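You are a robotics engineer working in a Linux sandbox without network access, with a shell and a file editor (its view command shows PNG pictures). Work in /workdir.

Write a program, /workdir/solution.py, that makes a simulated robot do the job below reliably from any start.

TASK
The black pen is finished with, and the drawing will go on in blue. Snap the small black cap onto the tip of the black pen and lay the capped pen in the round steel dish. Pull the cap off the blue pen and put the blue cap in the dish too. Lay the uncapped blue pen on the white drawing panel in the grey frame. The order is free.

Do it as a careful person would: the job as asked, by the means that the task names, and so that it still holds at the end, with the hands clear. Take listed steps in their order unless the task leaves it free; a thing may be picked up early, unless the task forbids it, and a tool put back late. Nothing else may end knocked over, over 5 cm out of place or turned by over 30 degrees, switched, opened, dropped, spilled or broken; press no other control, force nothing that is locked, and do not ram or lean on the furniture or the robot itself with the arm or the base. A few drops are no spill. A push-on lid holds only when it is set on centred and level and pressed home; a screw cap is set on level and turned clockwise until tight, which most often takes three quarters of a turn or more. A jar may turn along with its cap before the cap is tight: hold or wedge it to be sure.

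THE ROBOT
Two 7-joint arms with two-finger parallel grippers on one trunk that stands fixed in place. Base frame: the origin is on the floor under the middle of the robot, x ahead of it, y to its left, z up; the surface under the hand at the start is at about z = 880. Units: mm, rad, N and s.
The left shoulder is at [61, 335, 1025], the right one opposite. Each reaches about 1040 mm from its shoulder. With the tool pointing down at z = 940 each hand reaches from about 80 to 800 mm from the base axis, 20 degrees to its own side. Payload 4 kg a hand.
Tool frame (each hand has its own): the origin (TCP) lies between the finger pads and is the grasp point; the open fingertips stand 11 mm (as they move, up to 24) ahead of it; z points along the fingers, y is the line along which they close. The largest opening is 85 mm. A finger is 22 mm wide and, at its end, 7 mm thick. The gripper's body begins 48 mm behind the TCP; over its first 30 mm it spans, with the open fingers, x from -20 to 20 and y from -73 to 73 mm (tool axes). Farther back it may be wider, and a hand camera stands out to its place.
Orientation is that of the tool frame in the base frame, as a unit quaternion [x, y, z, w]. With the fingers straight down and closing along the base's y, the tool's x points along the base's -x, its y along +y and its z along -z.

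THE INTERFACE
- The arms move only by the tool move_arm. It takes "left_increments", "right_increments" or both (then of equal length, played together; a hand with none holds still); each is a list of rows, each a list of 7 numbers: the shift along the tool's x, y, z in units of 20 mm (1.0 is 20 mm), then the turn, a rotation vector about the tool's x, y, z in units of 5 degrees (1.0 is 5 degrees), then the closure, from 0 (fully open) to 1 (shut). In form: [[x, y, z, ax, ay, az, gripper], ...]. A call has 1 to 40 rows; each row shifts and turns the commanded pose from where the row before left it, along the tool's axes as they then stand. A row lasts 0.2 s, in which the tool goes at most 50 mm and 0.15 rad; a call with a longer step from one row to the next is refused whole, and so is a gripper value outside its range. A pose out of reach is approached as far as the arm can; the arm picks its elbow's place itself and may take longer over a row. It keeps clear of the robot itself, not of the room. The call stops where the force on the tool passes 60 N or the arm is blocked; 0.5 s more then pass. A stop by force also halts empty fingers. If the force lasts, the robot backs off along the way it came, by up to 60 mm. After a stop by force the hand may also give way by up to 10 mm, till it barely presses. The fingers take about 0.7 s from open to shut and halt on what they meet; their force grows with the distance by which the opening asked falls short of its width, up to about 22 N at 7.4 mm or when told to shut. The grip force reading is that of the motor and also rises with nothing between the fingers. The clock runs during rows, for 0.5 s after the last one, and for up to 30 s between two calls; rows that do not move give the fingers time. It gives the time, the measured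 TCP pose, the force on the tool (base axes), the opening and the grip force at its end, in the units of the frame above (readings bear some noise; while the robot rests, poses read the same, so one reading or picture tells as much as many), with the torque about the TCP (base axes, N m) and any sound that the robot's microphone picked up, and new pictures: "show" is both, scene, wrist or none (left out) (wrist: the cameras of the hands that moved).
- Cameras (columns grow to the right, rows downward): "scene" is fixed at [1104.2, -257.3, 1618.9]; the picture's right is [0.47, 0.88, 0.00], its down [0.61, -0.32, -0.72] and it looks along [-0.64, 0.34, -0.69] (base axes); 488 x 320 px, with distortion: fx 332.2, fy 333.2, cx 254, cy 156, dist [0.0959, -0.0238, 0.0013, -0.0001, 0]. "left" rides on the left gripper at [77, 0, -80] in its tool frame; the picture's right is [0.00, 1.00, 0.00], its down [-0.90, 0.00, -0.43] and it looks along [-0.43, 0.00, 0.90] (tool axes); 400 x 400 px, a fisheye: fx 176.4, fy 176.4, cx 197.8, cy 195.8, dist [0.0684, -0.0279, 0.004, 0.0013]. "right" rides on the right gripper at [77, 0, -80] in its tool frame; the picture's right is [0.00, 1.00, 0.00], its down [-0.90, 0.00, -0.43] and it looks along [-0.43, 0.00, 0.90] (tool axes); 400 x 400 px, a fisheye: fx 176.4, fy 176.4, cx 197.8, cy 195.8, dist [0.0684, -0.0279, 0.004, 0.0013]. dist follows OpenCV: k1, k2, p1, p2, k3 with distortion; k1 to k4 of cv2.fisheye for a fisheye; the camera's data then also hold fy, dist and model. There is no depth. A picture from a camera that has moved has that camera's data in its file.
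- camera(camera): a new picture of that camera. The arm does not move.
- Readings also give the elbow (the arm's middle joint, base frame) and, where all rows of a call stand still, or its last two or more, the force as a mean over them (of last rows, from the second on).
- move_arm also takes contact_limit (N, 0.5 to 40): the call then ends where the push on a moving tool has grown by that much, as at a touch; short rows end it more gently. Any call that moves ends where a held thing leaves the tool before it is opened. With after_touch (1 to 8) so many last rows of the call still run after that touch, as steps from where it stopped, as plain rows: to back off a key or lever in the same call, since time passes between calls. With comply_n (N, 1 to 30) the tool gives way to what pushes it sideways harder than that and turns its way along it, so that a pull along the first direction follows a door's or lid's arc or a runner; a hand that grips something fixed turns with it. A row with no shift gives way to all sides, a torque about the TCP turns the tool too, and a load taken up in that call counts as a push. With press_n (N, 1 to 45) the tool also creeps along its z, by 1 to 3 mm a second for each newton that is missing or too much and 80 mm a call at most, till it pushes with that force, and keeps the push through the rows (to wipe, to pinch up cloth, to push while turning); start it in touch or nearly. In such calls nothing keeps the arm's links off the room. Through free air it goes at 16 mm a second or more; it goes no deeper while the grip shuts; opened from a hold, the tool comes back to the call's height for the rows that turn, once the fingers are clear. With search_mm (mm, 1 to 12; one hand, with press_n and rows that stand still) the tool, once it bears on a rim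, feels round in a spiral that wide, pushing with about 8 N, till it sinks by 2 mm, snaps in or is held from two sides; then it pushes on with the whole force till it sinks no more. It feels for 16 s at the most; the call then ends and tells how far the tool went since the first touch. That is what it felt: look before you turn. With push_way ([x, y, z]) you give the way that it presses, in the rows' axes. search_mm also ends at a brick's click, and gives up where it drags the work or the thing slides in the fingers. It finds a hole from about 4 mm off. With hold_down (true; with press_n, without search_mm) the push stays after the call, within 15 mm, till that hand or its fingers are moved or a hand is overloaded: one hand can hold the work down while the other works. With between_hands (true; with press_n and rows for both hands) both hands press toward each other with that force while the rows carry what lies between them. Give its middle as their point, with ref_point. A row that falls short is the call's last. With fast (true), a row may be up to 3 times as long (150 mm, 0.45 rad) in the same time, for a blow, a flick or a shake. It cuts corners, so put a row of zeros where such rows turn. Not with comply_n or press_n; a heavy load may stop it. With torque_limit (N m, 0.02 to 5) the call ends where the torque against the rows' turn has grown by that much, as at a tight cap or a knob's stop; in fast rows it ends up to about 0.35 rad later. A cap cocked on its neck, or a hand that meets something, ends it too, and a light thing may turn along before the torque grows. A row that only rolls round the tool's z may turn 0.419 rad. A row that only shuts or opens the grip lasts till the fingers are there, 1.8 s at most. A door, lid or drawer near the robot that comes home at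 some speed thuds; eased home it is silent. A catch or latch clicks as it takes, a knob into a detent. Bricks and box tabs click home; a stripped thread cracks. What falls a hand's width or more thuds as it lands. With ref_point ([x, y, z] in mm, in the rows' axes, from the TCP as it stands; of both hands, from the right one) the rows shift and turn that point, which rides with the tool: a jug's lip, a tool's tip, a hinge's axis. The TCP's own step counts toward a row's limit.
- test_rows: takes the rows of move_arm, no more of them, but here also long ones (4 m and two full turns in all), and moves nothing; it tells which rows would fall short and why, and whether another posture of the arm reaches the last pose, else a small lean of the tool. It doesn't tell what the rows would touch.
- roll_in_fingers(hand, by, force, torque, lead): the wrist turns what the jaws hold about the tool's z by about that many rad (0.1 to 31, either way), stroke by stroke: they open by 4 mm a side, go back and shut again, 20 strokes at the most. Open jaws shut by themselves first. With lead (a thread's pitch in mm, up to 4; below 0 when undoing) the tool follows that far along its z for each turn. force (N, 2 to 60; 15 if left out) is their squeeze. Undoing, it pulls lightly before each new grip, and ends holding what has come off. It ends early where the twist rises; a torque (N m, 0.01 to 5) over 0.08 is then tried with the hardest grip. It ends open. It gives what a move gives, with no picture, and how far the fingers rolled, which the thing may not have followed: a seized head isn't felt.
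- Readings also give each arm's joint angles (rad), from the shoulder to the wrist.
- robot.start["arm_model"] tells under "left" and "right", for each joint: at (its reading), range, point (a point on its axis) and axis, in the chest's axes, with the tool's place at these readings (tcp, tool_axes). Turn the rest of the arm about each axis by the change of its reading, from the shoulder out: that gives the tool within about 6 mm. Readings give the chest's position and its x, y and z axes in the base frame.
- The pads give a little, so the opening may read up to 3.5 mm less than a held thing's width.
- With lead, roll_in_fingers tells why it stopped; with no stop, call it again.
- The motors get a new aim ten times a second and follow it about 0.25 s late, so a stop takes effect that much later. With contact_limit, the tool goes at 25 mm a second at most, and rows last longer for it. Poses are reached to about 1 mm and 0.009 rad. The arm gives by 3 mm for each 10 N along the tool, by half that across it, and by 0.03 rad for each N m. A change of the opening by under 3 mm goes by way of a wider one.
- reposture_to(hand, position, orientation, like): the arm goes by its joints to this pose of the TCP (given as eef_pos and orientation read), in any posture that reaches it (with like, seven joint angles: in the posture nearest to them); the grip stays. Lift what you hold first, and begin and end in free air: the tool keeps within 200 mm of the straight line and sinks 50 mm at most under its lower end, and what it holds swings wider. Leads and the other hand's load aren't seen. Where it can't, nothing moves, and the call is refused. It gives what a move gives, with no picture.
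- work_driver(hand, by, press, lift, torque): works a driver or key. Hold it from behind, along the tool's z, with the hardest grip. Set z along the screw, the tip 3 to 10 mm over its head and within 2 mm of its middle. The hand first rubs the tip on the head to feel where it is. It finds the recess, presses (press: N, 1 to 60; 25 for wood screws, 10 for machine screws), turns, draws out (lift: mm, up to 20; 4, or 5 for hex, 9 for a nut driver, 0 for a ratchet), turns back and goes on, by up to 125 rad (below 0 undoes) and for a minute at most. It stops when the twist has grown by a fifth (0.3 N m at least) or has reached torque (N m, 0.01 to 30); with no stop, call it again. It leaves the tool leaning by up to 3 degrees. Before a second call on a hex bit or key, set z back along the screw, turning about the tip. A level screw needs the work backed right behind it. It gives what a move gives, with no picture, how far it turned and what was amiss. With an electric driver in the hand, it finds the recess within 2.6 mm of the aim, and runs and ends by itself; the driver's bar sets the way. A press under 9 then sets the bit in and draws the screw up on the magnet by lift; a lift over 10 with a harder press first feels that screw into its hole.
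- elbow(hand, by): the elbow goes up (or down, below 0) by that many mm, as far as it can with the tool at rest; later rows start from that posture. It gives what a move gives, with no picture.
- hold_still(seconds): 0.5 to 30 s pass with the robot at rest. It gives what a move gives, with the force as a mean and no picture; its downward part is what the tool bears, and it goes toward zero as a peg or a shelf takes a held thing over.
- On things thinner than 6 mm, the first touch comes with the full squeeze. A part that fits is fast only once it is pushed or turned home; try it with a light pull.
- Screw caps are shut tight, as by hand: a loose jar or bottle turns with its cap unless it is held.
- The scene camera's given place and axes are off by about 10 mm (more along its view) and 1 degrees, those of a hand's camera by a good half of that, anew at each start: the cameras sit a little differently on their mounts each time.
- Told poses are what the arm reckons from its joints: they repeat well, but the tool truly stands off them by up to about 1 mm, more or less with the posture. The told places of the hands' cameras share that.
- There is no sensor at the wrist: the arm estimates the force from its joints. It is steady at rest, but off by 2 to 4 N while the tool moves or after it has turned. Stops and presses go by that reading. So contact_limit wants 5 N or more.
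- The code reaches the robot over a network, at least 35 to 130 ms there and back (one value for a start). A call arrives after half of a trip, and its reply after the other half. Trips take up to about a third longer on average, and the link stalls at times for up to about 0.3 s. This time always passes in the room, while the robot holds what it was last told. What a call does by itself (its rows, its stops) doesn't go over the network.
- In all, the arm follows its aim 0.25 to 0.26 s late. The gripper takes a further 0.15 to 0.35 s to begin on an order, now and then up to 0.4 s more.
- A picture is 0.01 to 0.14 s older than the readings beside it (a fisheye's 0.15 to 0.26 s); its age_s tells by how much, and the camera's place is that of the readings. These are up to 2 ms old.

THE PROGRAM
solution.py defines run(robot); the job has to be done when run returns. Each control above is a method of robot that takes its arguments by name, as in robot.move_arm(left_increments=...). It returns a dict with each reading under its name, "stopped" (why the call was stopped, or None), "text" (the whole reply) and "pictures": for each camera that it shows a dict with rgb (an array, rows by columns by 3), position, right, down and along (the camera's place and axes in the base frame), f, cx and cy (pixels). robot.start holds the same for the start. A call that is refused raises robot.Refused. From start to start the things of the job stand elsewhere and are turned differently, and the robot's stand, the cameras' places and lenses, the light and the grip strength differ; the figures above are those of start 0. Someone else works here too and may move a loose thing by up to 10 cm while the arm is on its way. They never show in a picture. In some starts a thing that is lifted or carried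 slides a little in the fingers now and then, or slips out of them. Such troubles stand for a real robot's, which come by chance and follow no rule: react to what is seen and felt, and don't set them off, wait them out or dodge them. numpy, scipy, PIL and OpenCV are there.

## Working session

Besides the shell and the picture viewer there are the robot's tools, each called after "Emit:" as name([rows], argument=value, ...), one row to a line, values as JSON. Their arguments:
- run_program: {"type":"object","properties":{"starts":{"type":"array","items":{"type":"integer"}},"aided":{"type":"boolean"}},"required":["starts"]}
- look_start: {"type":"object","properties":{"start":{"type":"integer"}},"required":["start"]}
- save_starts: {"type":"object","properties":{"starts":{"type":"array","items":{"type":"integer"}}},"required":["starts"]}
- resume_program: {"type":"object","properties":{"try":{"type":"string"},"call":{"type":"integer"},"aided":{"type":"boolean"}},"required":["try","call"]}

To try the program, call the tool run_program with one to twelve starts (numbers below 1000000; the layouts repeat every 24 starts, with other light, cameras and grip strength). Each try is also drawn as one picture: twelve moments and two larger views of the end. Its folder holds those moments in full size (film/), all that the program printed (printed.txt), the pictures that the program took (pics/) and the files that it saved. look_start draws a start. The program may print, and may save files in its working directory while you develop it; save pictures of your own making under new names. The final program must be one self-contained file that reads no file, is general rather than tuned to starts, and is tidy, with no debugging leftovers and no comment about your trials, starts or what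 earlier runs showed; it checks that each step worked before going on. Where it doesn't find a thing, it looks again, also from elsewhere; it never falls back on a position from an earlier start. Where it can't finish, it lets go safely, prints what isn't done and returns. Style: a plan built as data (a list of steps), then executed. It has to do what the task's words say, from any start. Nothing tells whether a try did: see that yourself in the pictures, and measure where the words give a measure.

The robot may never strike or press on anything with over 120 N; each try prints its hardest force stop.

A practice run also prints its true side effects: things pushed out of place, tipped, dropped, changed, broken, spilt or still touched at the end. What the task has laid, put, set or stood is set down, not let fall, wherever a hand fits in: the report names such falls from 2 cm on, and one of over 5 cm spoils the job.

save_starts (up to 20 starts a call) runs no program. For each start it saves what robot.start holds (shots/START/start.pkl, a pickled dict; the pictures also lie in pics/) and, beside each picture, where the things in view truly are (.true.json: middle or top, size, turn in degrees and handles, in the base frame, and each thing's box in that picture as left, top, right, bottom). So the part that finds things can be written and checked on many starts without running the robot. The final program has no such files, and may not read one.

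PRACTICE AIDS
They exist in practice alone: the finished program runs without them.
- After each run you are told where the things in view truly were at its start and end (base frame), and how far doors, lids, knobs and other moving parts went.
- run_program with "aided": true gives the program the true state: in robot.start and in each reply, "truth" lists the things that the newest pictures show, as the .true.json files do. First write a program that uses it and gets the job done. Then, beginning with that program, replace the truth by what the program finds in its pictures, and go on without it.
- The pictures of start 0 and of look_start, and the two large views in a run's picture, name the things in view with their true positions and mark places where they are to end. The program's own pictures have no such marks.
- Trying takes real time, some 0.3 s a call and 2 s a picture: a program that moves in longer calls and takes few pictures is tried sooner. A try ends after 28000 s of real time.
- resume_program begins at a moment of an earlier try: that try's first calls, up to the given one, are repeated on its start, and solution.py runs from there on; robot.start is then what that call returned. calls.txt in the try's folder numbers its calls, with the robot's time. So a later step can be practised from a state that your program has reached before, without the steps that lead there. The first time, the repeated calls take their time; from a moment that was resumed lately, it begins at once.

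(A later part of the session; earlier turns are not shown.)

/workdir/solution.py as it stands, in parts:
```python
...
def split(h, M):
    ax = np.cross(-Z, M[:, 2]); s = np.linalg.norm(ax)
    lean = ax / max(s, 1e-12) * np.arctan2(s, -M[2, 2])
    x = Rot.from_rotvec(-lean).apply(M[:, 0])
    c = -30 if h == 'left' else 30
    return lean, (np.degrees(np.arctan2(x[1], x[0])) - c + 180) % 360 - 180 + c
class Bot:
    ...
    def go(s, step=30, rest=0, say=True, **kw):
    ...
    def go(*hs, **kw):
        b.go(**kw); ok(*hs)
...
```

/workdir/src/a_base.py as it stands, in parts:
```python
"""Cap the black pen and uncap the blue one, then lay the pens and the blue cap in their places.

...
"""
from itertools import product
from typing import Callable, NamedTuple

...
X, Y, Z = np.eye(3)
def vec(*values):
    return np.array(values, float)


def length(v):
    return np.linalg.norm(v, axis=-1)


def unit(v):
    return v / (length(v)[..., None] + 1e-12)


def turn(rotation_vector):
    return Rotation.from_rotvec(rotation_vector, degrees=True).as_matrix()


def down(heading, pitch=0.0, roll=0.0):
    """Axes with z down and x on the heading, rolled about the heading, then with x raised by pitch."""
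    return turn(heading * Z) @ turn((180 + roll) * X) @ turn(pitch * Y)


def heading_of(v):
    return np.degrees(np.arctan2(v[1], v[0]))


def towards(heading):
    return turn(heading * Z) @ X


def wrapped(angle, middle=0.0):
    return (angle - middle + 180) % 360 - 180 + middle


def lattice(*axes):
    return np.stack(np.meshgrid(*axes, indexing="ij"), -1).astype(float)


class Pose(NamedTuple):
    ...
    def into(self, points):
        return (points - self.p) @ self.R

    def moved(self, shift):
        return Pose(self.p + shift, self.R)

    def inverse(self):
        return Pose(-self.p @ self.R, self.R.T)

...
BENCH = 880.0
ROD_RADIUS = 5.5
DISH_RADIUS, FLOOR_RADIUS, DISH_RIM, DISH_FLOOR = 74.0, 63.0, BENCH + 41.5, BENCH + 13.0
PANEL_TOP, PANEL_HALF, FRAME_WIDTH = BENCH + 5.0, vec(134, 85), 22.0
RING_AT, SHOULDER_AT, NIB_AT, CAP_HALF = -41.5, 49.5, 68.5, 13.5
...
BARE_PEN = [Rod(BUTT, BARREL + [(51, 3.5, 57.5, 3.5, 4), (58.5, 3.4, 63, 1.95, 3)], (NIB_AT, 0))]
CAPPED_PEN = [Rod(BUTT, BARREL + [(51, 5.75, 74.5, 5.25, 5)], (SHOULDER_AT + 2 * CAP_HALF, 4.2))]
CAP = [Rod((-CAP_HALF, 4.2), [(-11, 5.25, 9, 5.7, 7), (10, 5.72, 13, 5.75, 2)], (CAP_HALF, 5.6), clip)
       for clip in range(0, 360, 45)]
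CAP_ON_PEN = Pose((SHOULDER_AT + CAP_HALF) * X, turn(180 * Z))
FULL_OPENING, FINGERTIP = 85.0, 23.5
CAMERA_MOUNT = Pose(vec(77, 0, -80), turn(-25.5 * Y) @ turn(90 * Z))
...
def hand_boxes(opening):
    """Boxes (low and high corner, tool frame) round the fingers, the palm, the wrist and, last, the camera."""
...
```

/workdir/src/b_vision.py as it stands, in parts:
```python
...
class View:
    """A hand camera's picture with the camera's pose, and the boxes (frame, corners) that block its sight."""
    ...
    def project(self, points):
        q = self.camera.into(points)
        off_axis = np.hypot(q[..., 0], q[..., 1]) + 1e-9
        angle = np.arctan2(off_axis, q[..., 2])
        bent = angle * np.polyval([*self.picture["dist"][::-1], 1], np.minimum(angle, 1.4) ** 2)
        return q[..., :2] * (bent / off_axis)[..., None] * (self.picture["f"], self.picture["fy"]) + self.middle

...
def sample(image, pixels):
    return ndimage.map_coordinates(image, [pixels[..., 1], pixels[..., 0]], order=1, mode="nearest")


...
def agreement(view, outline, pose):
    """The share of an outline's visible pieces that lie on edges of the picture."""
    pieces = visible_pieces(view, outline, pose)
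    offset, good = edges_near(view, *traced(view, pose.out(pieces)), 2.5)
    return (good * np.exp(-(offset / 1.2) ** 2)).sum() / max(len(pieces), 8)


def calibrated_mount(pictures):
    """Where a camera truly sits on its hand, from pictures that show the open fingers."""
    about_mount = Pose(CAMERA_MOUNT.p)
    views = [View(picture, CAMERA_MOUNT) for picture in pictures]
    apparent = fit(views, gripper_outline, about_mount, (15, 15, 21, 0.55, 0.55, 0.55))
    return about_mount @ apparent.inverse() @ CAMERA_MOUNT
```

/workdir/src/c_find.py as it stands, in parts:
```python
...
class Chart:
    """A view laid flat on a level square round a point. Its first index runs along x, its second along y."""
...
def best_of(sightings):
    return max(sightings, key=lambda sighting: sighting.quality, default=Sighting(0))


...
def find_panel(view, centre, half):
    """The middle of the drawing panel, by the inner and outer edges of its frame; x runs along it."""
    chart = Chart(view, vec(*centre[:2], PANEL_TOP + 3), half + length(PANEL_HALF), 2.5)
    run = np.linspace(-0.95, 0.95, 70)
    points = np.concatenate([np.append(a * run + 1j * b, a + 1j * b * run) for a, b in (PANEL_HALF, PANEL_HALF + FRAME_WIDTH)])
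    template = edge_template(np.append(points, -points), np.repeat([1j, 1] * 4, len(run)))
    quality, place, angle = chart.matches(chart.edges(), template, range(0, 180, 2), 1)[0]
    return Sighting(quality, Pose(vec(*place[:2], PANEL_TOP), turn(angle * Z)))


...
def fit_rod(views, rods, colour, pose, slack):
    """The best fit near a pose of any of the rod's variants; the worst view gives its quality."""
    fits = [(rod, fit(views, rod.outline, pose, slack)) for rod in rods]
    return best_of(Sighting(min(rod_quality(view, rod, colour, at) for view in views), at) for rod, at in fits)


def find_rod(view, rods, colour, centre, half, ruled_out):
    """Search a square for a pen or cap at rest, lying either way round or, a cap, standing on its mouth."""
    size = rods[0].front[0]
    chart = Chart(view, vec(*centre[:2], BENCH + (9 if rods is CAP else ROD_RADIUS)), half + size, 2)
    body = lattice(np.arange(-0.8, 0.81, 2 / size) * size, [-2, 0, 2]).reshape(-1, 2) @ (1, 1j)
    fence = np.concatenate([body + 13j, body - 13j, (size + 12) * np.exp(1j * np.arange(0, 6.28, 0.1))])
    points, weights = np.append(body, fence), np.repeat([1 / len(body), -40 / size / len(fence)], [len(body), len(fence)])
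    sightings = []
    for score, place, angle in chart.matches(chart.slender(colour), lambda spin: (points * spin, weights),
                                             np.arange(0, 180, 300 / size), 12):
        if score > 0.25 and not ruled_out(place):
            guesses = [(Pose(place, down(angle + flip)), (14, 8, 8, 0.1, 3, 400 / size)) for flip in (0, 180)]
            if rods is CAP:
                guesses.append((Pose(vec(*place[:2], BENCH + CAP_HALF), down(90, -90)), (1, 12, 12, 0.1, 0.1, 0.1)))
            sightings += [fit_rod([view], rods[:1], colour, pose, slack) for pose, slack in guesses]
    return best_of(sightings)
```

```bash
cd /workdir && sed -i 's/= 74.0, 63.0,/= 74.0, 63.2,/' src/a_base.py && python3 - <<'E'
s=open('src/c_find.py').read()
s=s.replace('''    """Search a square for a pen or cap at rest, lying either way round or, a cap, standing on its mouth."""''','''    """Search a square of a level surface for a pen or cap that lies either way round, or a cap that stands."""''')
s=s.replace("vec(*centre[:2], BENCH + (9 if rods is CAP else ROD_RADIUS))","centre + ROD_RADIUS * Z")
s=s.replace("Pose(vec(*place[:2], BENCH + CAP_HALF), down(90, -90)), (1, 12, 12,","Pose(place + (CAP_HALF - ROD_RADIUS) * Z, down(90, -90)), (1, 16, 16,")
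s=s.replace("(14, 8, 8, 0.1, 3, 400 / size)","(14, 8, size / 10, 0.1, 3, 400 / size)")
s+='''

def end_brightness(view, cap, sign):
    """How bright the middle of a lying cap's end is beside its side; the open end is the darker one."""
    face = cap.out(lattice([sign * CAP_HALF], [-1, 0, 1], [-1, 0, 1]))
    side = cap.out(lattice([-4, 0, 4], [-1, 0, 1], [0]))
    return sample(view.shade, view.project(face)).mean() / (sample(view.shade, view.project(side)).mean() + 0.01)


def clutter_on(view, panel):
    """Points of the panel that something covers."""
    chart = Chart(view, panel.p, length(PANEL_HALF), 3)
    inside = chart.seen & (abs(panel.into(chart.points)[..., :2]) < PANEL_HALF - 12).all(-1)
    if not inside.any():
        return np.empty((0, 3))
    dim = np.any([channel < 0.6 * np.median(channel[inside]) for channel in chart.rgb], 0)
    return chart.points[ndimage.binary_opening(inside & dim, np.ones((2, 2)))]
'''
open('src/c_find.py','w').write(s)
s=open('src/a_base.py').read()
s=s.replace("from itertools import product\n","from collections import Counter\nfrom functools import partial\n")
open('src/a_base.py','w').write(s)
E
cat > src/d_motion.py <<'E'


# ---------------------------------------------------------------------------- moving

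class Setback(Exception):
    """A step did not work out. The plan goes on from the first step that is still to do."""


class Thing:
    """A thing of the job. Its pose is None while it is held or its place is not known."""

    def __init__(self, name, colour=None, rods=None, finder=None):
        self.name, self.colour, self.rods, self.finder = name, colour, rods, finder
        self.pose = self.last_place = None
        self.false_leads = []
        self.in_place = False

    def body(self):
        """Points inside it, ROD_RADIUS from its surface at the most."""
        if self.rods:
            return self.pose.out(self.rods[0].spine)
        circle = (DISH_RADIUS - 3) * turn(np.outer(np.arange(0, 360, 4), Z)) @ X
        return np.concatenate([circle + vec(*self.pose.p[:2], DISH_RIM - depth) for depth in (5, 15, 25)])


class Hand:
    """One hand: its commanded pose (aim), its load and the load's pose in the tool frame (grasp)."""

    def __init__(self, name, side):
        self.name, self.side = name, side
        self.opening = FULL_OPENING
        self.aim = self.mount = self.load = self.grasp = None

    @property
    def held(self):
        return self.aim @ self.grasp

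    def holding_at(self, pose):
        return pose @ self.grasp.inverse()

    def unload(self):
        thing, self.load = self.load, None
        thing.last_place = self.held.p
        return thing

    def lean_and_heading(self, axes):
        """Axes as a heading, counted within the wrist's range, and a lean from the vertical after it."""
        hinge = np.cross(-Z, axes[:, 2])
        lean = unit(hinge) * np.degrees(np.arctan2(length(hinge), -axes[2, 2]))
        return np.append(lean, wrapped(heading_of(turn(-lean) @ axes[:, 0]), -20 * self.side))

    def path(self, start, goal, step):
        first, last = self.lean_and_heading(start.R), self.lean_and_heading(goal.R)
        count = int(max(length(goal.p - start.p) / step, length(last - first) / 6)) + 2
        return [Pose(p, turn(angles[:3]) @ down(angles[3]))
                for p, angles in zip(np.linspace(start.p, goal.p, count), np.linspace(first, last, count))]

    def rows(self, poses):
        changes = [before.inverse() @ after for before, after in zip(poses, poses[1:])]
        return [vec(*change.p / 20, *Rotation.from_matrix(change.R).as_rotvec(degrees=True) / 5,
                    1 - self.opening / FULL_OPENING).tolist() for change in changes]


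class Arms:
    """Moves the hands clear of the known obstacles and of each other, and keeps watch on their loads."""

    def __init__(self, robot, obstacles):
        self.robot, self.reading, self.obstacles = robot, robot.start, obstacles
        self.left, self.right = self.hands = Hand("left", 1), Hand("right", -1)
        self.sounds = ""
        for hand in self.hands:
            hand.aim = self.tool(hand)

    def tool(self, hand):
        axes = Rotation.from_quat(self.reading[hand.name + "_orientation"]).as_matrix()
        return Pose(vec(*self.reading[hand.name + "_eef_pos"]), axes)

    def width(self, hand):
        return self.reading[hand.name + "_gripper_width"]

    def note(self, reading):
        self.reading = reading
        self.sounds += str(reading.get("heard") or "")

    def settle(self):
        """Come to rest, take the measured poses as the aims, and make sure that nothing has slipped out."""
        self.note(self.robot.hold_still(seconds=0.6))
        for hand in self.hands:
            hand.aim = self.tool(hand)
        lost = [hand.unload().name for hand in self.hands if hand.load and self.width(hand) < 7.5]
        if lost:
            raise Setback(f"the {' and the '.join(lost)} slipped out of the fingers")

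    def move(self, hand, goal, step=28, touch=None, give=6):
        """Go straight to a pose, falling short by no more than give. Tells whether a touch ended the move."""
        rows = hand.rows(hand.path(hand.aim, goal, step))
        options = {"contact_limit": touch} if touch else {}
        for first in range(0, len(rows), 40):
            self.note(self.robot.move_arm(**{hand.name + "_increments": rows[first:first + 40]}, **options))
            stopped = self.reading["stopped"]
            if stopped:
                self.settle()
                if touch:
                    return True
                raise Setback(stopped)
        hand.aim = goal
        if length(self.tool(hand).p - goal.p) > give:
            self.settle()
            if length(hand.aim.p - goal.p) > give:
                raise Setback(f"the {hand.name} hand did not get to its aim")
        return False

    def shift(self, hand, by, **options):
        return self.move(hand, hand.aim.moved(by), **options)

    def open_to(self, hand, opening):
        if opening != hand.opening:
            hand.opening = opening
            self.note(self.robot.move_arm(**{hand.name + "_increments": hand.rows([hand.aim] * 2)}))

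    def shut_on(self, hand, thing, grasp):
        self.open_to(hand, 0)
        width = self.width(hand)
        if not 8.5 < width < 14.5:
            self.open_to(hand, max(28, width + 10))
            raise Setback(f"the fingers shut to {width} mm, which is not the {thing.name}'s width")
        hand.load, hand.grasp, thing.pose = thing, grasp, None

    def reaches(self, hand, pose):
        rows = hand.rows(hand.path(hand.aim, pose, 100)[::-1][:-1:2][::-1])
        return "every row is in reach" in self.robot.test_rows(**{hand.name + "_increments": rows})

    def clearance(self, tool, opening, load=None, grasp=None, ignore=None):
        """The least gap between a hand, with its load, and the known obstacles."""
        bodies = [thing.body() for thing in self.obstacles if thing.pose and thing is not ignore]
        if not bodies:
            return np.inf
        points, boxes = tool.into(np.concatenate(bodies))[:, None], hand_boxes(opening)
        gap = length(points - np.clip(points, boxes[:, 0], boxes[:, 1])).min()
        if load:
            gap = min(gap, length(points - grasp.out(load.rods[0].spine)).min() - ROD_RADIUS)
        return gap - ROD_RADIUS

    def is_free(self, hand, tool):
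        lowest = tool.out(hand.grasp.out(hand.load.rods[0].spine) if hand.load else FINGERTIP * Z[None])[:, 2].min()
        return lowest > BENCH + 20 and self.clearance(tool, self.width(hand), hand.load, hand.grasp) > 6

    def glide(self, hand, goal):
        """Go to a pose on the lowest way that is free."""
        for level in min(hand.aim.p[2], goal.p[2]) + np.arange(0, 130, 5):
            start, end = (pose.moved(max(0, level - pose.p[2]) * Z) for pose in (hand.aim, goal))
            if all(self.is_free(hand, pose) for pose in hand.path(start, end, 8)):
                break
        for corner, raised_from in ((start, hand.aim), (end, goal)):
            if corner.p[2] > raised_from.p[2]:
                self.move(hand, corner)
        self.move(hand, goal)

    def travel(self, hand, goal):
        """Go to a pose, having sent the other hand to its own side if it is in the way."""
        other = self.left if hand is self.right else self.right
        if (other.aim.p[1] - goal.p[1]) * other.side < 250:
            aside = vec(390, goal.p[1] + 290 * other.side, other.aim.p[2] if other.load else BENCH + 150)
            self.glide(other, Pose(aside, other.aim.R if other.load else down(0)))
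        self.glide(hand, goal)

    def picture(self, hand):
        self.settle()
        return self.robot.camera(camera=hand.name)["pictures"][hand.name]

    def view(self, hand, show_loads=False):
        picture, blockers = self.picture(hand), []
        for each in self.hands:
            blockers.append((each.aim, hand_boxes(self.width(each))[:-1 if each is hand else None]))
            if each.load and not show_loads:
                blockers.append((each.held, (each.load.rods[0].spine[[0, -1]] + [[-8], [8]])[None]))
        return View(picture, hand.aim @ hand.mount, blockers)
E
python3 - <<'E'
s=open('/workdir/src/d_motion.py').read()
s=s.replace("rows = hand.rows(hand.path(hand.aim, pose, 100)[::-1][:-1:2][::-1])","rows = hand.rows([*hand.path(hand.aim, pose, 100)[:-1:3], pose])")
open('/workdir/src/d_motion.py','w').write(s)
E
cat > src/e_job.py <<'E'


# ---------------------------------------------------------------------------- the job

CARRY_HEIGHT, MEETING_HEIGHT = BENCH + 42, BENCH + 54
RIGHT_SHOULDER = vec(61, -335, 1025)

# Poses of a rod in the tool frame: across upright fingers, across slanting ones, and a cap taken standing.
UPRIGHT = Pose(vec(0, 0, 19.3))
SLANTED = Pose(vec(-7.1, 0, 20.9), turn(-35 * Y))
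ENDWISE = Pose(vec(0, 0, 24), turn(-70 * Y))

LOOKOUTS = [(name, Pose(vec(x, y, BENCH + height), down(heading, pitch))) for name, x, y, height, heading, pitch in [
    ("left", 400, 270, 210, 0, 8),
    ("right", 400, -110, 210, 0, 5),
    ("right", 600, -60, 150, 25, 35),
    ("left", 380, 430, 210, 0, 10),
    ("left", 400, 80, 190, 0, 10),
    ("right", 400, -380, 190, 0, 10),
    ("right", 600, -280, 170, 0, 25),
    ("right", 300, -110, 170, 0, 0),
    ("left", 300, 200, 170, 0, 0),
    ("right", 680, 40, 170, 30, 30)]]


class Job(Arms):
    def __init__(self, robot):
        self.black_pen, self.black_cap = Thing("black pen", "black", BARE_PEN), Thing("black cap", "black", CAP)
        self.blue_pen, self.blue_cap = Thing("blue pen", "blue", CAPPED_PEN), Thing("blue cap", "blue", CAP)
        self.dish, self.panel = Thing("dish", finder=find_dish), Thing("drawing panel", finder=find_panel)
        super().__init__(robot, [self.black_pen, self.black_cap, self.blue_pen, self.blue_cap, self.dish])
        self.work_places = None
        self.inspected = False

    # ------------------------------------------------------------------------ looking

    def calibrate(self, hand):
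        pictures = [self.robot.start["pictures"][hand.name]]
        for lookout in (pose for name, pose in LOOKOUTS if name == hand.name):
            self.travel(hand, lookout)
            pictures.append(self.picture(hand))
            mount = calibrated_mount(pictures)
            if max(agreement(View(each, mount), gripper_outline, Pose(CAMERA_MOUNT.p)) for each in pictures) > 0.7:
                hand.mount = mount
                return
        raise Setback("the fingers could not be made out")

    def spot(self, thing, view, centre, half):
        """Search a view for a thing within half of a point, note its pose, and tell whether it was found."""
        if thing.finder:
            sighting, needed = thing.finder(view, centre, half), 0.55
        else:
            others = [each.body() for each in self.obstacles if each.rods and each.pose and each is not thing]

            def ruled_out(place):
                return any(length((points - place)[:, :2]).min() < 9 for points in others + thing.false_leads)

            areas = [(vec(*centre[:2], BENCH), half)]
            if self.dish.pose and length((self.dish.pose.p - centre)[:2]) < half + DISH_RADIUS:
                areas.append((self.dish.pose.p + (0 if thing.rods is CAP else 17) * Z, 50))
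            sighting = best_of(find_rod(view, thing.rods, thing.colour, *area, ruled_out) for area in areas)
            needed = 0.68
        thing.pose = sighting.pose if sighting.quality > needed else None
        if thing.pose:
            thing.last_place = thing.pose.p
        return bool(thing.pose)

    def sweep(self, things, lookouts):
        """Look from one place after another until all the things are found."""
        for name, lookout in lookouts:
            hand, missing = getattr(self, name), [thing for thing in things if not thing.pose]
            if missing and self.reaches(hand, lookout):
                self.travel(hand, lookout)
                view = self.view(hand)
                for thing in missing:
                    self.spot(thing, view, view.camera.p, 1.1 * (view.camera.p[2] - BENCH))

    def survey(self):
        loose = [self.black_pen, self.blue_pen, self.black_cap]
        self.sweep(loose, LOOKOUTS[1:])
        self.sweep([self.dish], LOOKOUTS)
        self.sweep([self.panel], LOOKOUTS[2:])
        distances = [thing.pose.p[0] for thing in loose if thing.pose]
        if not distances:
            raise Setback("no pen is in sight")
        ahead = np.clip(np.mean(distances) - 55, 380, 480)
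        self.work_places = [vec(ahead, y, 0) for y in (-90, -130, -50, -170, -210)]

    def find(self, hand, thing):
        """Make sure that a thing's place is known: look where it last was, then from ever farther lookouts."""
        if thing.pose:
            return
        lookouts = LOOKOUTS
        if thing.last_place is not None:
            above = Pose(vec(*thing.last_place[:2], BENCH + 150) - 50 * X, down(0, 10))
            lookouts = [(hand.name, above)] + sorted(LOOKOUTS, key=lambda lookout: (
                bool(getattr(self, lookout[0]).load), length(lookout[1].p - above.p)))
        self.sweep([thing], lookouts)
        if not thing.pose:
            thing.false_leads = []
            raise Setback(f"the {thing.name} is not in sight")

    def home_in(self, hand, thing, vantage):
        """Look at a thing from close by until it is seen where it was expected. Returns that view."""
        for _ in range(6):
            self.find(hand, thing)
            self.travel(hand, vantage())
            expected, view = thing.pose, self.view(hand)
            if not self.spot(thing, view, expected.p, 120):
                thing.false_leads.append(expected.p[None])
            elif length(thing.pose.p - expected.p) < 15 and abs(thing.pose.axis @ expected.axis) > 0.9:
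                return view
        raise Setback(f"the {thing.name} was not seen twice in one place")

    def measure_load(self, hand, views):
        """Find how a held rod sits in the fingers. One that cannot be made out is set down."""
        thing = hand.load
        snug = fit_rod(views, thing.rods, thing.colour, hand.held, (12, 2, 2.5, 0.1, 3, 1.5))
        loose = fit_rod(views, thing.rods, thing.colour, hand.held, (25, 2, 10, 0.1, 30, 1.5))
        sighting = loose if loose.quality > snug.quality + 0.05 else snug
        if sighting.quality < 0.5:
            self.set_down(hand)
            raise Setback(f"the {thing.name} was not made out in the fingers")
        hand.grasp = hand.aim.inverse() @ sighting.pose

    def is_in_place(self, thing):
        if thing is self.blue_pen:
            return bool(thing.rods is BARE_PEN and self.panel.pose
                        and (abs(self.panel.pose.into(thing.body())[:, :2]) < PANEL_HALF).all())
        if thing is self.black_cap or thing.rods is BARE_PEN or not self.dish.pose:
            return False
        leeway = FLOOR_RADIUS if thing.rods is CAP else FLOOR_RADIUS / 2
        return length((thing.pose.p - self.dish.pose.p)[:2]) < leeway and thing.pose.p[2] < DISH_RIM + 2

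    def confirm(self, thing, view, expected):
        """See whether a thing that was laid down rests in its place."""
        sighting = fit_rod([view], thing.rods, thing.colour, expected, (14, 14, 3, 0.1, 3, 10))
        if sighting.quality > 0.6:
            thing.pose = sighting.pose
        else:
            self.spot(thing, view, expected.p, 120)
        thing.in_place = bool(thing.pose) and self.is_in_place(thing)
        if not thing.in_place:
            raise Setback(f"the {thing.name} is not seen in its place")

    # ------------------------------------------------------------------------ picking up

    def choose_grasp(self, hand, thing):
        """The rod's frame as it will be held, the grasp and the opening: the first with room and in reach."""
        place, axis = thing.pose.p, thing.pose.axis
        if abs(axis[2]) > 0.9:
            ways = [(Pose(place, down(-hand.side * heading, -90)), ENDWISE) for heading in (90, 60, 120, 30, 0)]
        else:
            tilt = np.degrees(np.arcsin(axis[2]))
            frame = Pose(place, down(heading_of(axis), tilt if abs(tilt) > 3 else 0))
            ways = [(frame, grasp @ Pose(offset * X))
                    for grasp in ((SLANTED, UPRIGHT) if hand is self.right else (UPRIGHT,))
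                    for offset in ((4,) if thing.rods is CAP else (0, 15, -12, 30, 45))]
        options = [(frame, grasp, opening) for frame, grasp in ways for opening in (28, 19)]
        options.sort(key=lambda way: -min(4, self.clearance(way[0] @ way[1].inverse(), way[2], ignore=thing)))
        for frame, grasp, opening in options:
            if self.reaches(hand, frame @ grasp.inverse()):
                return frame, grasp, opening
        thing.false_leads.append(place[None])
        thing.pose = None
        raise Setback(f"what looks like the {thing.name} is out of reach")

    def turn_to_mouth(self, hand, cap):
        """Look at both ends of a lying cap, and turn its noted pose so that x points to the open one."""
        heading = wrapped(2 * heading_of(cap.pose.axis) + 180) / 2
        brightness = []
        for sign in (1, -1):
            eye = cap.pose.p + 115 * sign * cap.pose.axis + 125 * Z
            self.travel(hand, Pose(eye, down(heading)) @ Pose(40 * X - hand.mount.p))
            view = self.view(hand)
            seen = fit_rod([view], CAP, cap.colour, cap.pose, (5, 5, 0.5, 0.1, 0.1, 3)).pose
            brightness.append(end_brightness(view, seen, sign))
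        if brightness[0] > brightness[1]:
            cap.pose = cap.pose @ Pose(np.zeros(3), turn(180 * Z))

    def pick_up(self, hand, thing):
        def hover(height):
            frame, grasp, _ = self.choose_grasp(hand, thing)
            return (frame @ grasp.inverse()).moved(height * Z)

        self.set_down(hand)
        self.open_to(hand, 28)
        views = [self.home_in(hand, thing, partial(hover, 55))]
        if self.is_in_place(thing):
            thing.in_place = True
            return
        lying = abs(thing.pose.axis[2]) < 0.9
        if lying and thing is self.black_cap:
            self.turn_to_mouth(hand, thing)
        self.travel(hand, hover(24))
        views.append(self.view(hand))
        slack = (8, 8, 6, 0.1, 3, 6) if lying else (1, 8, 8, 0.1, 0.1, 0.1)
        sighting = fit_rod(views, thing.rods, thing.colour, thing.pose, slack)
        if sighting.quality < 0.6:
            raise Setback(f"the {thing.name} is no longer where it was seen")
        thing.pose = sighting.pose
        frame, grasp, opening = self.choose_grasp(hand, thing)
        tool = frame @ grasp.inverse()
        self.open_to(hand, opening)
        self.move(hand, tool.moved(16 * Z), step=10)
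        if abs(frame.axis[2]) < 0.1:
            if self.move(hand, tool.moved(-9 * Z), step=2, touch=6):
                self.shift(hand, 1.2 * Z)
        else:
            self.move(hand, tool, step=3, touch=6)
        try:
            if hand.aim.p[2] > tool.p[2] + 7:
                raise Setback(f"the fingers met something above the {thing.name}")
            self.shut_on(hand, thing, grasp)
        finally:
            self.shift(hand, 35 * Z, step=10)
        if thing.rods is not CAP:
            self.measure_load(hand, [self.view(hand, show_loads=True)])
        if hand is self.right and np.allclose(grasp.R, UPRIGHT.R):
            self.set_down(hand)
            raise Setback(f"the {thing.name} had to be laid down another way round first")

    # ------------------------------------------------------------------------ laying down

    def lay(self, hand, rest, tolerance=10):
        """Lower the load to a resting pose until it touches, let go and rise. Returns where it was let go."""
        tool = hand.holding_at(rest)
        self.travel(hand, tool.moved((tolerance + 6) * Z))
        if not self.move(hand, tool.moved(-14 * Z), step=2, touch=5) or hand.aim.p[2] > tool.p[2] + tolerance:
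            self.move(hand, tool.moved(40 * Z), step=10)
            raise Setback(f"the {hand.load.name} did not touch down at the height expected")
        self.shift(hand, 0.8 * Z)
        released = hand.held
        hand.unload()
        self.open_to(hand, 24)
        self.shift(hand, 70 * Z, step=10)
        return released

    def set_down(self, hand):
        """Lay whatever a hand holds on a free place of the bench."""
        if hand.load:
            tilt = -25 if hand.grasp.axis[2] > 0.85 else 0
            rests = [Pose(place + vec(ahead, 0, BENCH + ROD_RADIUS), down(-30 * hand.side, tilt))
                     for ahead in (0, -50, 50) for place in self.work_places]
            self.lay(hand, max(rests, key=lambda rest: min(25, self.clearance(
                hand.holding_at(rest), 28, hand.load, hand.grasp))), tolerance=40)

    def over_dish(self, hand, rest):
        """Bring the load over the dish, looking where that now is. Rest gives the load's pose for the dish's."""
        def vantage():
            tool = hand.holding_at(rest(self.dish.pose.p))
            return Pose(vec(*tool.p[:2], DISH_RIM + FINGERTIP + 10), down(heading_of(tool.axis))) @ Pose(-14 * X)

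        self.home_in(hand, self.dish, vantage)

    def lay_pen_in_dish(self, hand, pen):
        def rest(middle):
            """The capped pen is longer than the dish is wide: its cap goes on the floor, its butt on the rim."""
            return Pose(middle + vec(0, 5 - FLOOR_RADIUS, ROD_RADIUS), down(-90, -13)) @ Pose(-pen.rods[0].front[0] * X)

        self.over_dish(hand, rest)
        self.measure_load(hand, [self.view(hand, show_loads=True)])
        released = self.lay(hand, rest(self.dish.pose.p))
        self.confirm(pen, self.view(hand), released)

    def lay_cap_in_dish(self, hand, cap):
        def rest(middle):
            spots = [Pose(middle + 34 * sign * towards(heading) + ROD_RADIUS * Z, down(heading) @ hand.grasp.R)
                     for heading in (0, -45, 45, -90) for sign in (-1, 1)]
            return max(spots, key=lambda spot: min(6, self.clearance(hand.holding_at(spot), 24, cap, hand.grasp)))

        self.over_dish(hand, rest)
        released = self.lay(hand, rest(self.dish.pose.p), tolerance=14)
        self.confirm(cap, self.view(hand), released)

    def lay_pen_on_panel(self, hand, pen):
        def rest(offset):
            middle = self.panel.pose
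            return Pose(middle.out(offset * X) + ROD_RADIUS * Z, down(heading_of(middle.p - RIGHT_SHOULDER)))

        def room(pose):
            spine = pose.out(pen.rods[0].spine)
            to_clutter = length(clutter[:, None] - spine).min(initial=np.inf)
            return min(to_clutter - 30, PANEL_HALF[0] - abs(self.panel.pose.into(spine)[:, 0]).max())

        view = self.home_in(hand, self.panel, lambda: hand.holding_at(rest(-30) @ Pose(vec(-140, 0, -36))))
        clutter = clutter_on(view, self.panel.pose)
        for pose in sorted(map(rest, range(-70, 71, 10)), key=room, reverse=True):
            if room(pose) > 0 and self.reaches(hand, hand.holding_at(pose).moved(-14 * Z)):
                break
        else:
            raise Setback("no free place on the panel is in reach")
        self.travel(hand, hand.holding_at(pose.moved(30 * Z)))
        self.measure_load(hand, [self.view(hand, show_loads=True)])
        released = self.lay(hand, pose)
        self.confirm(pen, self.view(hand), released)

    # ------------------------------------------------------------------------ working with both hands

    def meeting_place(self, offsets):
        """A place to bring two rods end to end; offsets are the tools' poses about it."""
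        places = [place + MEETING_HEIGHT * Z for place in self.work_places]
        return max(places, key=lambda place: sum(min(20, self.clearance(tool.moved(place), 35)) for tool in offsets))

    def both_views(self):
        return [self.view(hand, show_loads=True) for hand in self.hands]

    def looks_capped(self, hand, view):
        capped, bare = (fit_rod([view], rods, hand.load.colour, hand.held, (15, 2, 4, 0.1, 6, 1.5)).quality
                        for rods in (CAPPED_PEN, BARE_PEN))
        return capped > bare

    def snap_cap_on(self, holder, pusher):
        pen, cap = holder.load, pusher.load
        pen_frame = Pose(SHOULDER_AT * Y, down(-90, 0, 45))
        cap_frame = Pose(-CAP_HALF * Y, down(90, 0, 45))
        seat = self.meeting_place([holder.holding_at(pen_frame), pusher.holding_at(cap_frame)]) + 19 * Y

        def pusher_at(depth):
            return pusher.holding_at(cap_frame.moved(seat + depth * Y))

        self.glide(pusher, pusher_at(-60))
        for depth in (-42, -30, -30, -30):
            self.glide(holder, holder.holding_at(pen_frame.moved(seat)))
            self.move(pusher, pusher_at(depth), step=10)
            views = self.both_views()
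            self.measure_load(holder, views)
            self.measure_load(pusher, views)
            if depth > -40 and length(pusher.held.into(holder.held.out(NIB_AT * X))[1:]) < 1.5:
                break
        self.move(holder, holder.holding_at(pen_frame.moved(seat)))
        self.move(pusher, pusher_at(-23), step=5)
        if self.move(pusher, pusher_at(-5), step=2, touch=7) and pusher.held.out(CAP_HALF * X)[1] < seat[1] - 12:
            self.move(pusher, pusher_at(-50), step=10)
            self.set_down(pusher)
            raise Setback("the tip did not go into the cap")
        self.sounds = ""
        for depth in range(14, 35, 4):
            self.move(pusher, pusher_at(depth), step=2, give=30)
            if "snap" in self.sounds:
                break
        self.shift(pusher, 3 * Y, step=2, give=30)
        self.move(pusher, pusher_at(2), step=4, give=30)
        if "snap" not in self.sounds or "pop" in self.sounds.split("snap")[-1]:
            self.move(pusher, pusher_at(-50), step=3)
            raise Setback("the cap did not snap on")
        pusher.unload()
        pen.rods = CAPPED_PEN
        self.open_to(pusher, 35)
        self.shift(pusher, -60 * Y)
        if not self.looks_capped(holder, self.view(holder, show_loads=True)):
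            pen.rods = BARE_PEN
            raise Setback(f"the {cap.name} is not on the pen")

    def pull_cap_off(self, holder, puller, cap):
        pen = holder.load
        pen_frame = Pose(-pen.rods[0].front[0] * Y, down(90, 0, 45))
        cap_frame, grasp = Pose(-CAP_HALF * Y, down(-90, 0, 45)), Pose(vec(6, 0, 18.5))
        self.set_down(puller)
        end = self.meeting_place([holder.holding_at(pen_frame), cap_frame @ grasp.inverse()])
        tool = cap_frame.moved(end) @ grasp.inverse()
        self.travel(holder, holder.holding_at(pen_frame.moved(end)))
        self.open_to(puller, 35)
        self.glide(puller, tool.moved(130 * Y))
        self.glide(puller, tool.moved(45 * Y))
        for _ in range(3):
            self.measure_load(holder, self.both_views())
            off = length(holder.held.out(CAP_ON_PEN.p) - cap_frame.p - end)
            self.move(holder, holder.holding_at(pen_frame.moved(end)), step=10)
            if off < 4:
                break
        try:
            self.move(puller, tool, step=8)
            self.shut_on(puller, cap, grasp)
            pen.rods = BARE_PEN
        finally:
            self.move(puller, tool.moved(55 * Y), step=3)
        if self.looks_capped(holder, self.view(puller, show_loads=True)):
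            pen.rods = CAPPED_PEN
            puller.unload()
            raise Setback("the cap is still on the pen")

    # ------------------------------------------------------------------------ ending

    def inspect(self):
        """Look once more at all that was laid down."""
        for hand, things in ((self.left, (self.black_pen, self.blue_cap)), (self.right, (self.blue_pen,))):
            for thing in (thing for thing in things if thing.in_place):
                pitch = 35 * (hand is self.right)
                self.travel(hand, Pose(thing.pose.p + 70 * Z, down(pitch, pitch)) @ Pose(-FINGERTIP * Z))
                self.confirm(thing, self.view(hand), thing.pose)
        self.inspected = True

    def withdraw(self, hand):
        self.set_down(hand)
        self.travel(hand, Pose(vec(380, 220 * hand.side, BENCH + 200), down(0)))


# ---------------------------------------------------------------------------- the plan

TRIES = 6


class Step(NamedTuple):
    """Giving up on a step gives up its part of the plan; all parts need the part "start"."""
    part: str
    name: str
    action: Callable
    done: Callable


def make_plan(job):
    left, right = job.hands
    black_pen, black_cap, blue_pen, blue_cap = job.black_pen, job.black_cap, job.blue_pen, job.blue_cap
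    return [
        Step("start", "calibrate the left camera", partial(job.calibrate, left), lambda: left.mount),
        Step("start", "calibrate the right camera", partial(job.calibrate, right), lambda: right.mount),
        Step("start", "look over the bench", job.survey, lambda: job.work_places),
        Step("black", "pick up the black pen", partial(job.pick_up, left, black_pen),
             lambda: left.load is black_pen or black_pen.in_place),
        Step("black", "pick up the black cap", partial(job.pick_up, right, black_cap),
             lambda: right.load is black_cap or black_pen.rods is CAPPED_PEN),
        Step("black", "snap the black cap onto the black pen", partial(job.snap_cap_on, left, right),
             lambda: black_pen.rods is CAPPED_PEN),
        Step("black", "lay the black pen in the dish", partial(job.lay_pen_in_dish, left, black_pen),
             lambda: black_pen.in_place),
        Step("blue", "pick up the blue pen", partial(job.pick_up, right, blue_pen),
             lambda: right.load is blue_pen or blue_pen.in_place),
        Step("blue", "pull the cap off the blue pen", partial(job.pull_cap_off, right, left, blue_cap),
             lambda: blue_pen.rods is BARE_PEN),
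        Step("blue", "lay the blue pen on the drawing panel", partial(job.lay_pen_on_panel, right, blue_pen),
             lambda: blue_pen.in_place),
        Step("blue", "pick up the blue cap", partial(job.pick_up, left, blue_cap),
             lambda: left.load is blue_cap or blue_cap.in_place),
        Step("blue", "lay the blue cap in the dish", partial(job.lay_cap_in_dish, left, blue_cap),
             lambda: blue_cap.in_place),
        Step("end", "check that all lies in its place", job.inspect, lambda: job.inspected)]


def attempt(job, name, action):
    try:
        action()
    except (Setback, job.robot.Refused) as setback:
        print(f"{name}: {setback}")


def clear_hands(job):
    for hand in job.hands:
        attempt(job, f"withdraw the {hand.name} hand", partial(job.withdraw, hand))


def execute(job, plan):
    """Always take the first step still to do, so that a setback leads back to the steps that it undid."""
    tries, given_up = Counter(), set()
    while "start" not in given_up:
        step = next((step for step in plan if step.part not in given_up and not step.done()), None)
        if step is None:
            break
        tries[step.name] += 1
        if tries[step.name] > TRIES:
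            given_up.add(step.part)
            clear_hands(job)
        else:
            attempt(job, step.name, step.action)


def run(robot):
    job = Job(robot)
    plan = make_plan(job)
    execute(job, plan)
    clear_hands(job)
    undone = [step.name for step in plan if not step.done()]
    print("Not done: " + "; ".join(undone) if undone else "The job is done.")
E
cat > src/z_debug.py <<'E'


# ===== development wrapper =====
import builtins, pickle, traceback, time as _time, sys as _sys
np.set_printoptions(precision=1, suppress=True, linewidth=200)
_f = open('out.txt', 'w'); _log = open('log.pkl', 'wb'); _st = dict(n=0, step='', truth=None, count=Counter())
def dbg(*a): builtins.print(*a, file=_f, flush=True)
def print(*a): dbg('>>', *a); builtins.print(*[str(x)[:160] for x in a])
def _ps(p): return 'None' if p is None else '%s h%.1f t%.1f' % (p.p, heading_of(p.axis), np.degrees(np.arcsin(np.clip(p.axis[2], -1, 1))))
_attempt = attempt
def attempt(job, name, action):
    _st['step'] = name; dbg('==', name, 't%.0f' % job.reading['time'], 'call', _st.get('calls')); _attempt(job, name, action)
_view = Arms.view
def _v(s, hand, show_loads=False):
    v = _view(s, hand, show_loads); v.n = _st['n']; _st['n'] += 1
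    pickle.dump(dict(step=_st['step'], cam=hand.name, pic=v.picture, camera=tuple(v.camera), blockers=[(tuple(a), b) for a, b in v.blockers], truth=_st['truth'],
                     held={h.name: (h.load.name, tuple(h.held)) for h in s.hands if h.load}, tools={h.name: tuple(h.aim) for h in s.hands}), _log); _log.flush()
    tr = [(t['centre'], t['yaw'], t['tilt']) for t in _st['truth'] or [] if t['name'] in ('pen', 'pen cap') and t['size'][0] < 20]
    dbg(' view', v.n, hand.name, hand.aim.p, 'call', _st.get('calls'), str(tr).replace('.0', '') if tr else '')
    return v
Arms.view = _v
def _wrap(name):
    f = globals()[name]
    def g(*a, **k):
        r = f(*a, **k)
        if _sys._getframe(1).f_back.f_code.co_name != 'find_rod' and _sys._getframe(1).f_code.co_name != 'find_rod':
            dbg('   ', name, *(['%.2f' % r.quality, _ps(r.pose)] if isinstance(r, Sighting) else [r if np.ndim(r) == 0 else len(r)]))
        return r
    globals()[name] = g
for _n in ('find_rod', 'fit_rod', 'find_dish', 'find_panel', 'end_brightness', 'clutter_on'): _wrap(_n)
_ml = Job.measure_load
def _m(s, hand, views):
    g = hand.grasp; _ml(s, hand, views); d = g.inverse() @ hand.grasp
    dbg('    grasp', hand.name, _ps(hand.grasp), 'change', d.p, Rotation.from_matrix(d.R).as_rotvec(degrees=True))
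Job.measure_load = _m
_note = Arms.note
def _no(s, r):
    _note(s, r)
    ex = {k: v for k, v in r.items() if not k.startswith(('left_', 'right_', 'chest', 'left joints', 'right joints')) and k not in ('text', 'time', 'pictures', 'truth', 'stopped')}
    if r['stopped'] or ex or _sys._getframe(1).f_code.co_name == 'open_to' or _sys._getframe(1).f_locals.get('give', 0) > 10:
        dbg('  t%.0f' % r['time'], *[(r[h + '_eef_pos'], r[h + '_force'], r[h + '_gripper_width']) for h in ('left', 'right')], 'TOUCH' if 'as much as' in (r['stopped'] or '') else r['stopped'] or '', {k[:60]: str(v)[:100] for k, v in ex.items() if 'as much as' not in str(v)} or '')
Arms.note = _no
class _Spy:
    def __init__(s, r): s.r = r; s.start = r.start; s.Refused = r.Refused
    def __getattr__(s, k):
        def g(**a):
            out = getattr(s.r, k)(**a); _st['calls'] = _st.get('calls', 0) + 1
            if k == 'camera': _st['truth'] = out.get('truth')
            return out
        return g
_run = run
def run(robot):
    t = _time.process_time()
    try: _run(_Spy(robot))
    except Exception: dbg(traceback.format_exc()); builtins.print(traceback.format_exc()[-700:])
    dbg('cpu %.0f' % (_time.process_time() - t), 'calls', _st['calls'], 'views', _st['n'])
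E
cat > build.sh <<'E'
#!/bin/bash
# build.sh [final | extra.py]
cd /workdir
cat src/a_base.py src/b_vision.py src/c_find.py src/d_motion.py src/e_job.py > solution.py
[ "$1" = final ] || cat src/z_debug.py $1 >> solution.py
python3 -m py_compile solution.py && wc -l solution.py
E
chmod +x build.sh; mkdir -p old; mv src/e[123].py src/lib?.py old/; ./build.sh; python3 --version
```

```text
1147 solution.py
Python 3.13.15
```

Emit:
run_program(starts=[3], aided=true)

```text
start 3: the program ran to its end; ended at 229 s after 167 calls; force stops 0; side effects: none; picture: runs/012_start3/film.png
truly, at the start (base frame, mm): pen middle [508.0, -1.0, 885.0], turned -90.0 degrees; steel parts dish middle [476.0, 432.0, 901.0], turned 76.0 degrees; pen middle [508.0, -250.0, 886.0], turned -90.0 degrees; white drawing panel top [748.0, 74.0, 885.0], turned -90.0 degrees; pen cap middle [450.0, -131.0, 893.0], turned -90.0 degrees; pen cap middle [571.0, -251.0, 885.0], turned -90.0 degrees; wavy contour stand middle [669.0, 296.0, 1019.0], turned -135.0 degrees; wavy front clamp lever middle [641.0, 265.0, 894.0], turned to -0.0 degrees (shut 0.0, open 90.0); wavy rear clamp lever middle [691.0, 315.0, 894.0], turned to -0.0 degrees (shut 0.0, open 90.0); spiral contour stand middle [769.0, 346.0, 1029.0], turned -135.0 degrees; white drawing panel middle [748.0, 67.0, 884.0], turned -90.0 degrees; drawing frame middle [750.0, 75.0, 883.0], turned -90.0 degrees; spiral front clamp lever middle [741.0, 315.0, 894.0], turned to -0.0 degrees (shut 0.0, open 90.0)
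truly, at the end (base frame, mm): pen middle [477.0, 447.0, 916.0], turned 168.0 degrees; steel parts dish middle [476.0, 432.0, 901.0], turned 76.0 degrees; pen middle [433.0, -92.0, 896.0], turned -50.0 degrees; white drawing panel top [748.0, 74.0, 885.0], turned -90.0 degrees; pen cap middle [431.0, -90.0, 885.0], turned -120.0 degrees; pen cap middle [476.0, 386.0, 902.0], turned 180.0 degrees; wavy front clamp lever middle [641.0, 265.0, 894.0], turned to -0.0 degrees (shut 0.0, open 90.0); wavy contour stand middle [669.0, 296.0, 1019.0], turned -135.0 degrees; wavy rear clamp lever middle [691.0, 315.0, 894.0], turned to -0.0 degrees (shut 0.0, open 90.0); spiral front clamp lever middle [741.0, 315.0, 894.0], turned to -0.0 degrees (shut 0.0, open 90.0); spiral contour stand middle [769.0, 346.0, 1029.0], turned -135.0 degrees; pen cap middle [680.0, -473.0, 893.0], turned -70.0 degrees; drawing frame middle [750.0, 75.0, 883.0], turned -90.0 degrees; white drawing panel middle [748.0, 67.0, 884.0], turned -90.0 degrees
truly, parts that move: wavy front clamp lever turns from 0 (shut) to 90 (open) degrees: -0 at the start, -0 to -0 on the way, -0 at the end; wavy rear clamp lever turns from 0 (shut) to 90 (open) degrees: -0 at the start, -0 to -0 on the way, -0 at the end; spiral front clamp lever turns from 0 (shut) to 90 (open) degrees: -0 at the start, -0 to -0 on the way, -0 at the end; spiral rear clamp lever turns from 0 (shut) to 90 (open) degrees: -0 at the start, -0 to -0 on the way, -0 at the end
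lay the blue pen on the drawing panel: the left hand did not get to its aim
lay the blue pen on the drawing panel: the left hand did not get to its aim
lay the blue pen on the drawing panel: the left hand did not get to its aim
lay the blue pen on the drawing panel: the left hand did not get to its aim
lay the blue pen on the drawing panel: the left hand did not get to its aim
lay the blue pen on the drawing panel: the left hand did not get to its aim
Not done: pick up the blue pen; lay the blue pen on the drawing panel; pick up the blue cap; lay the blue cap in the dish
```

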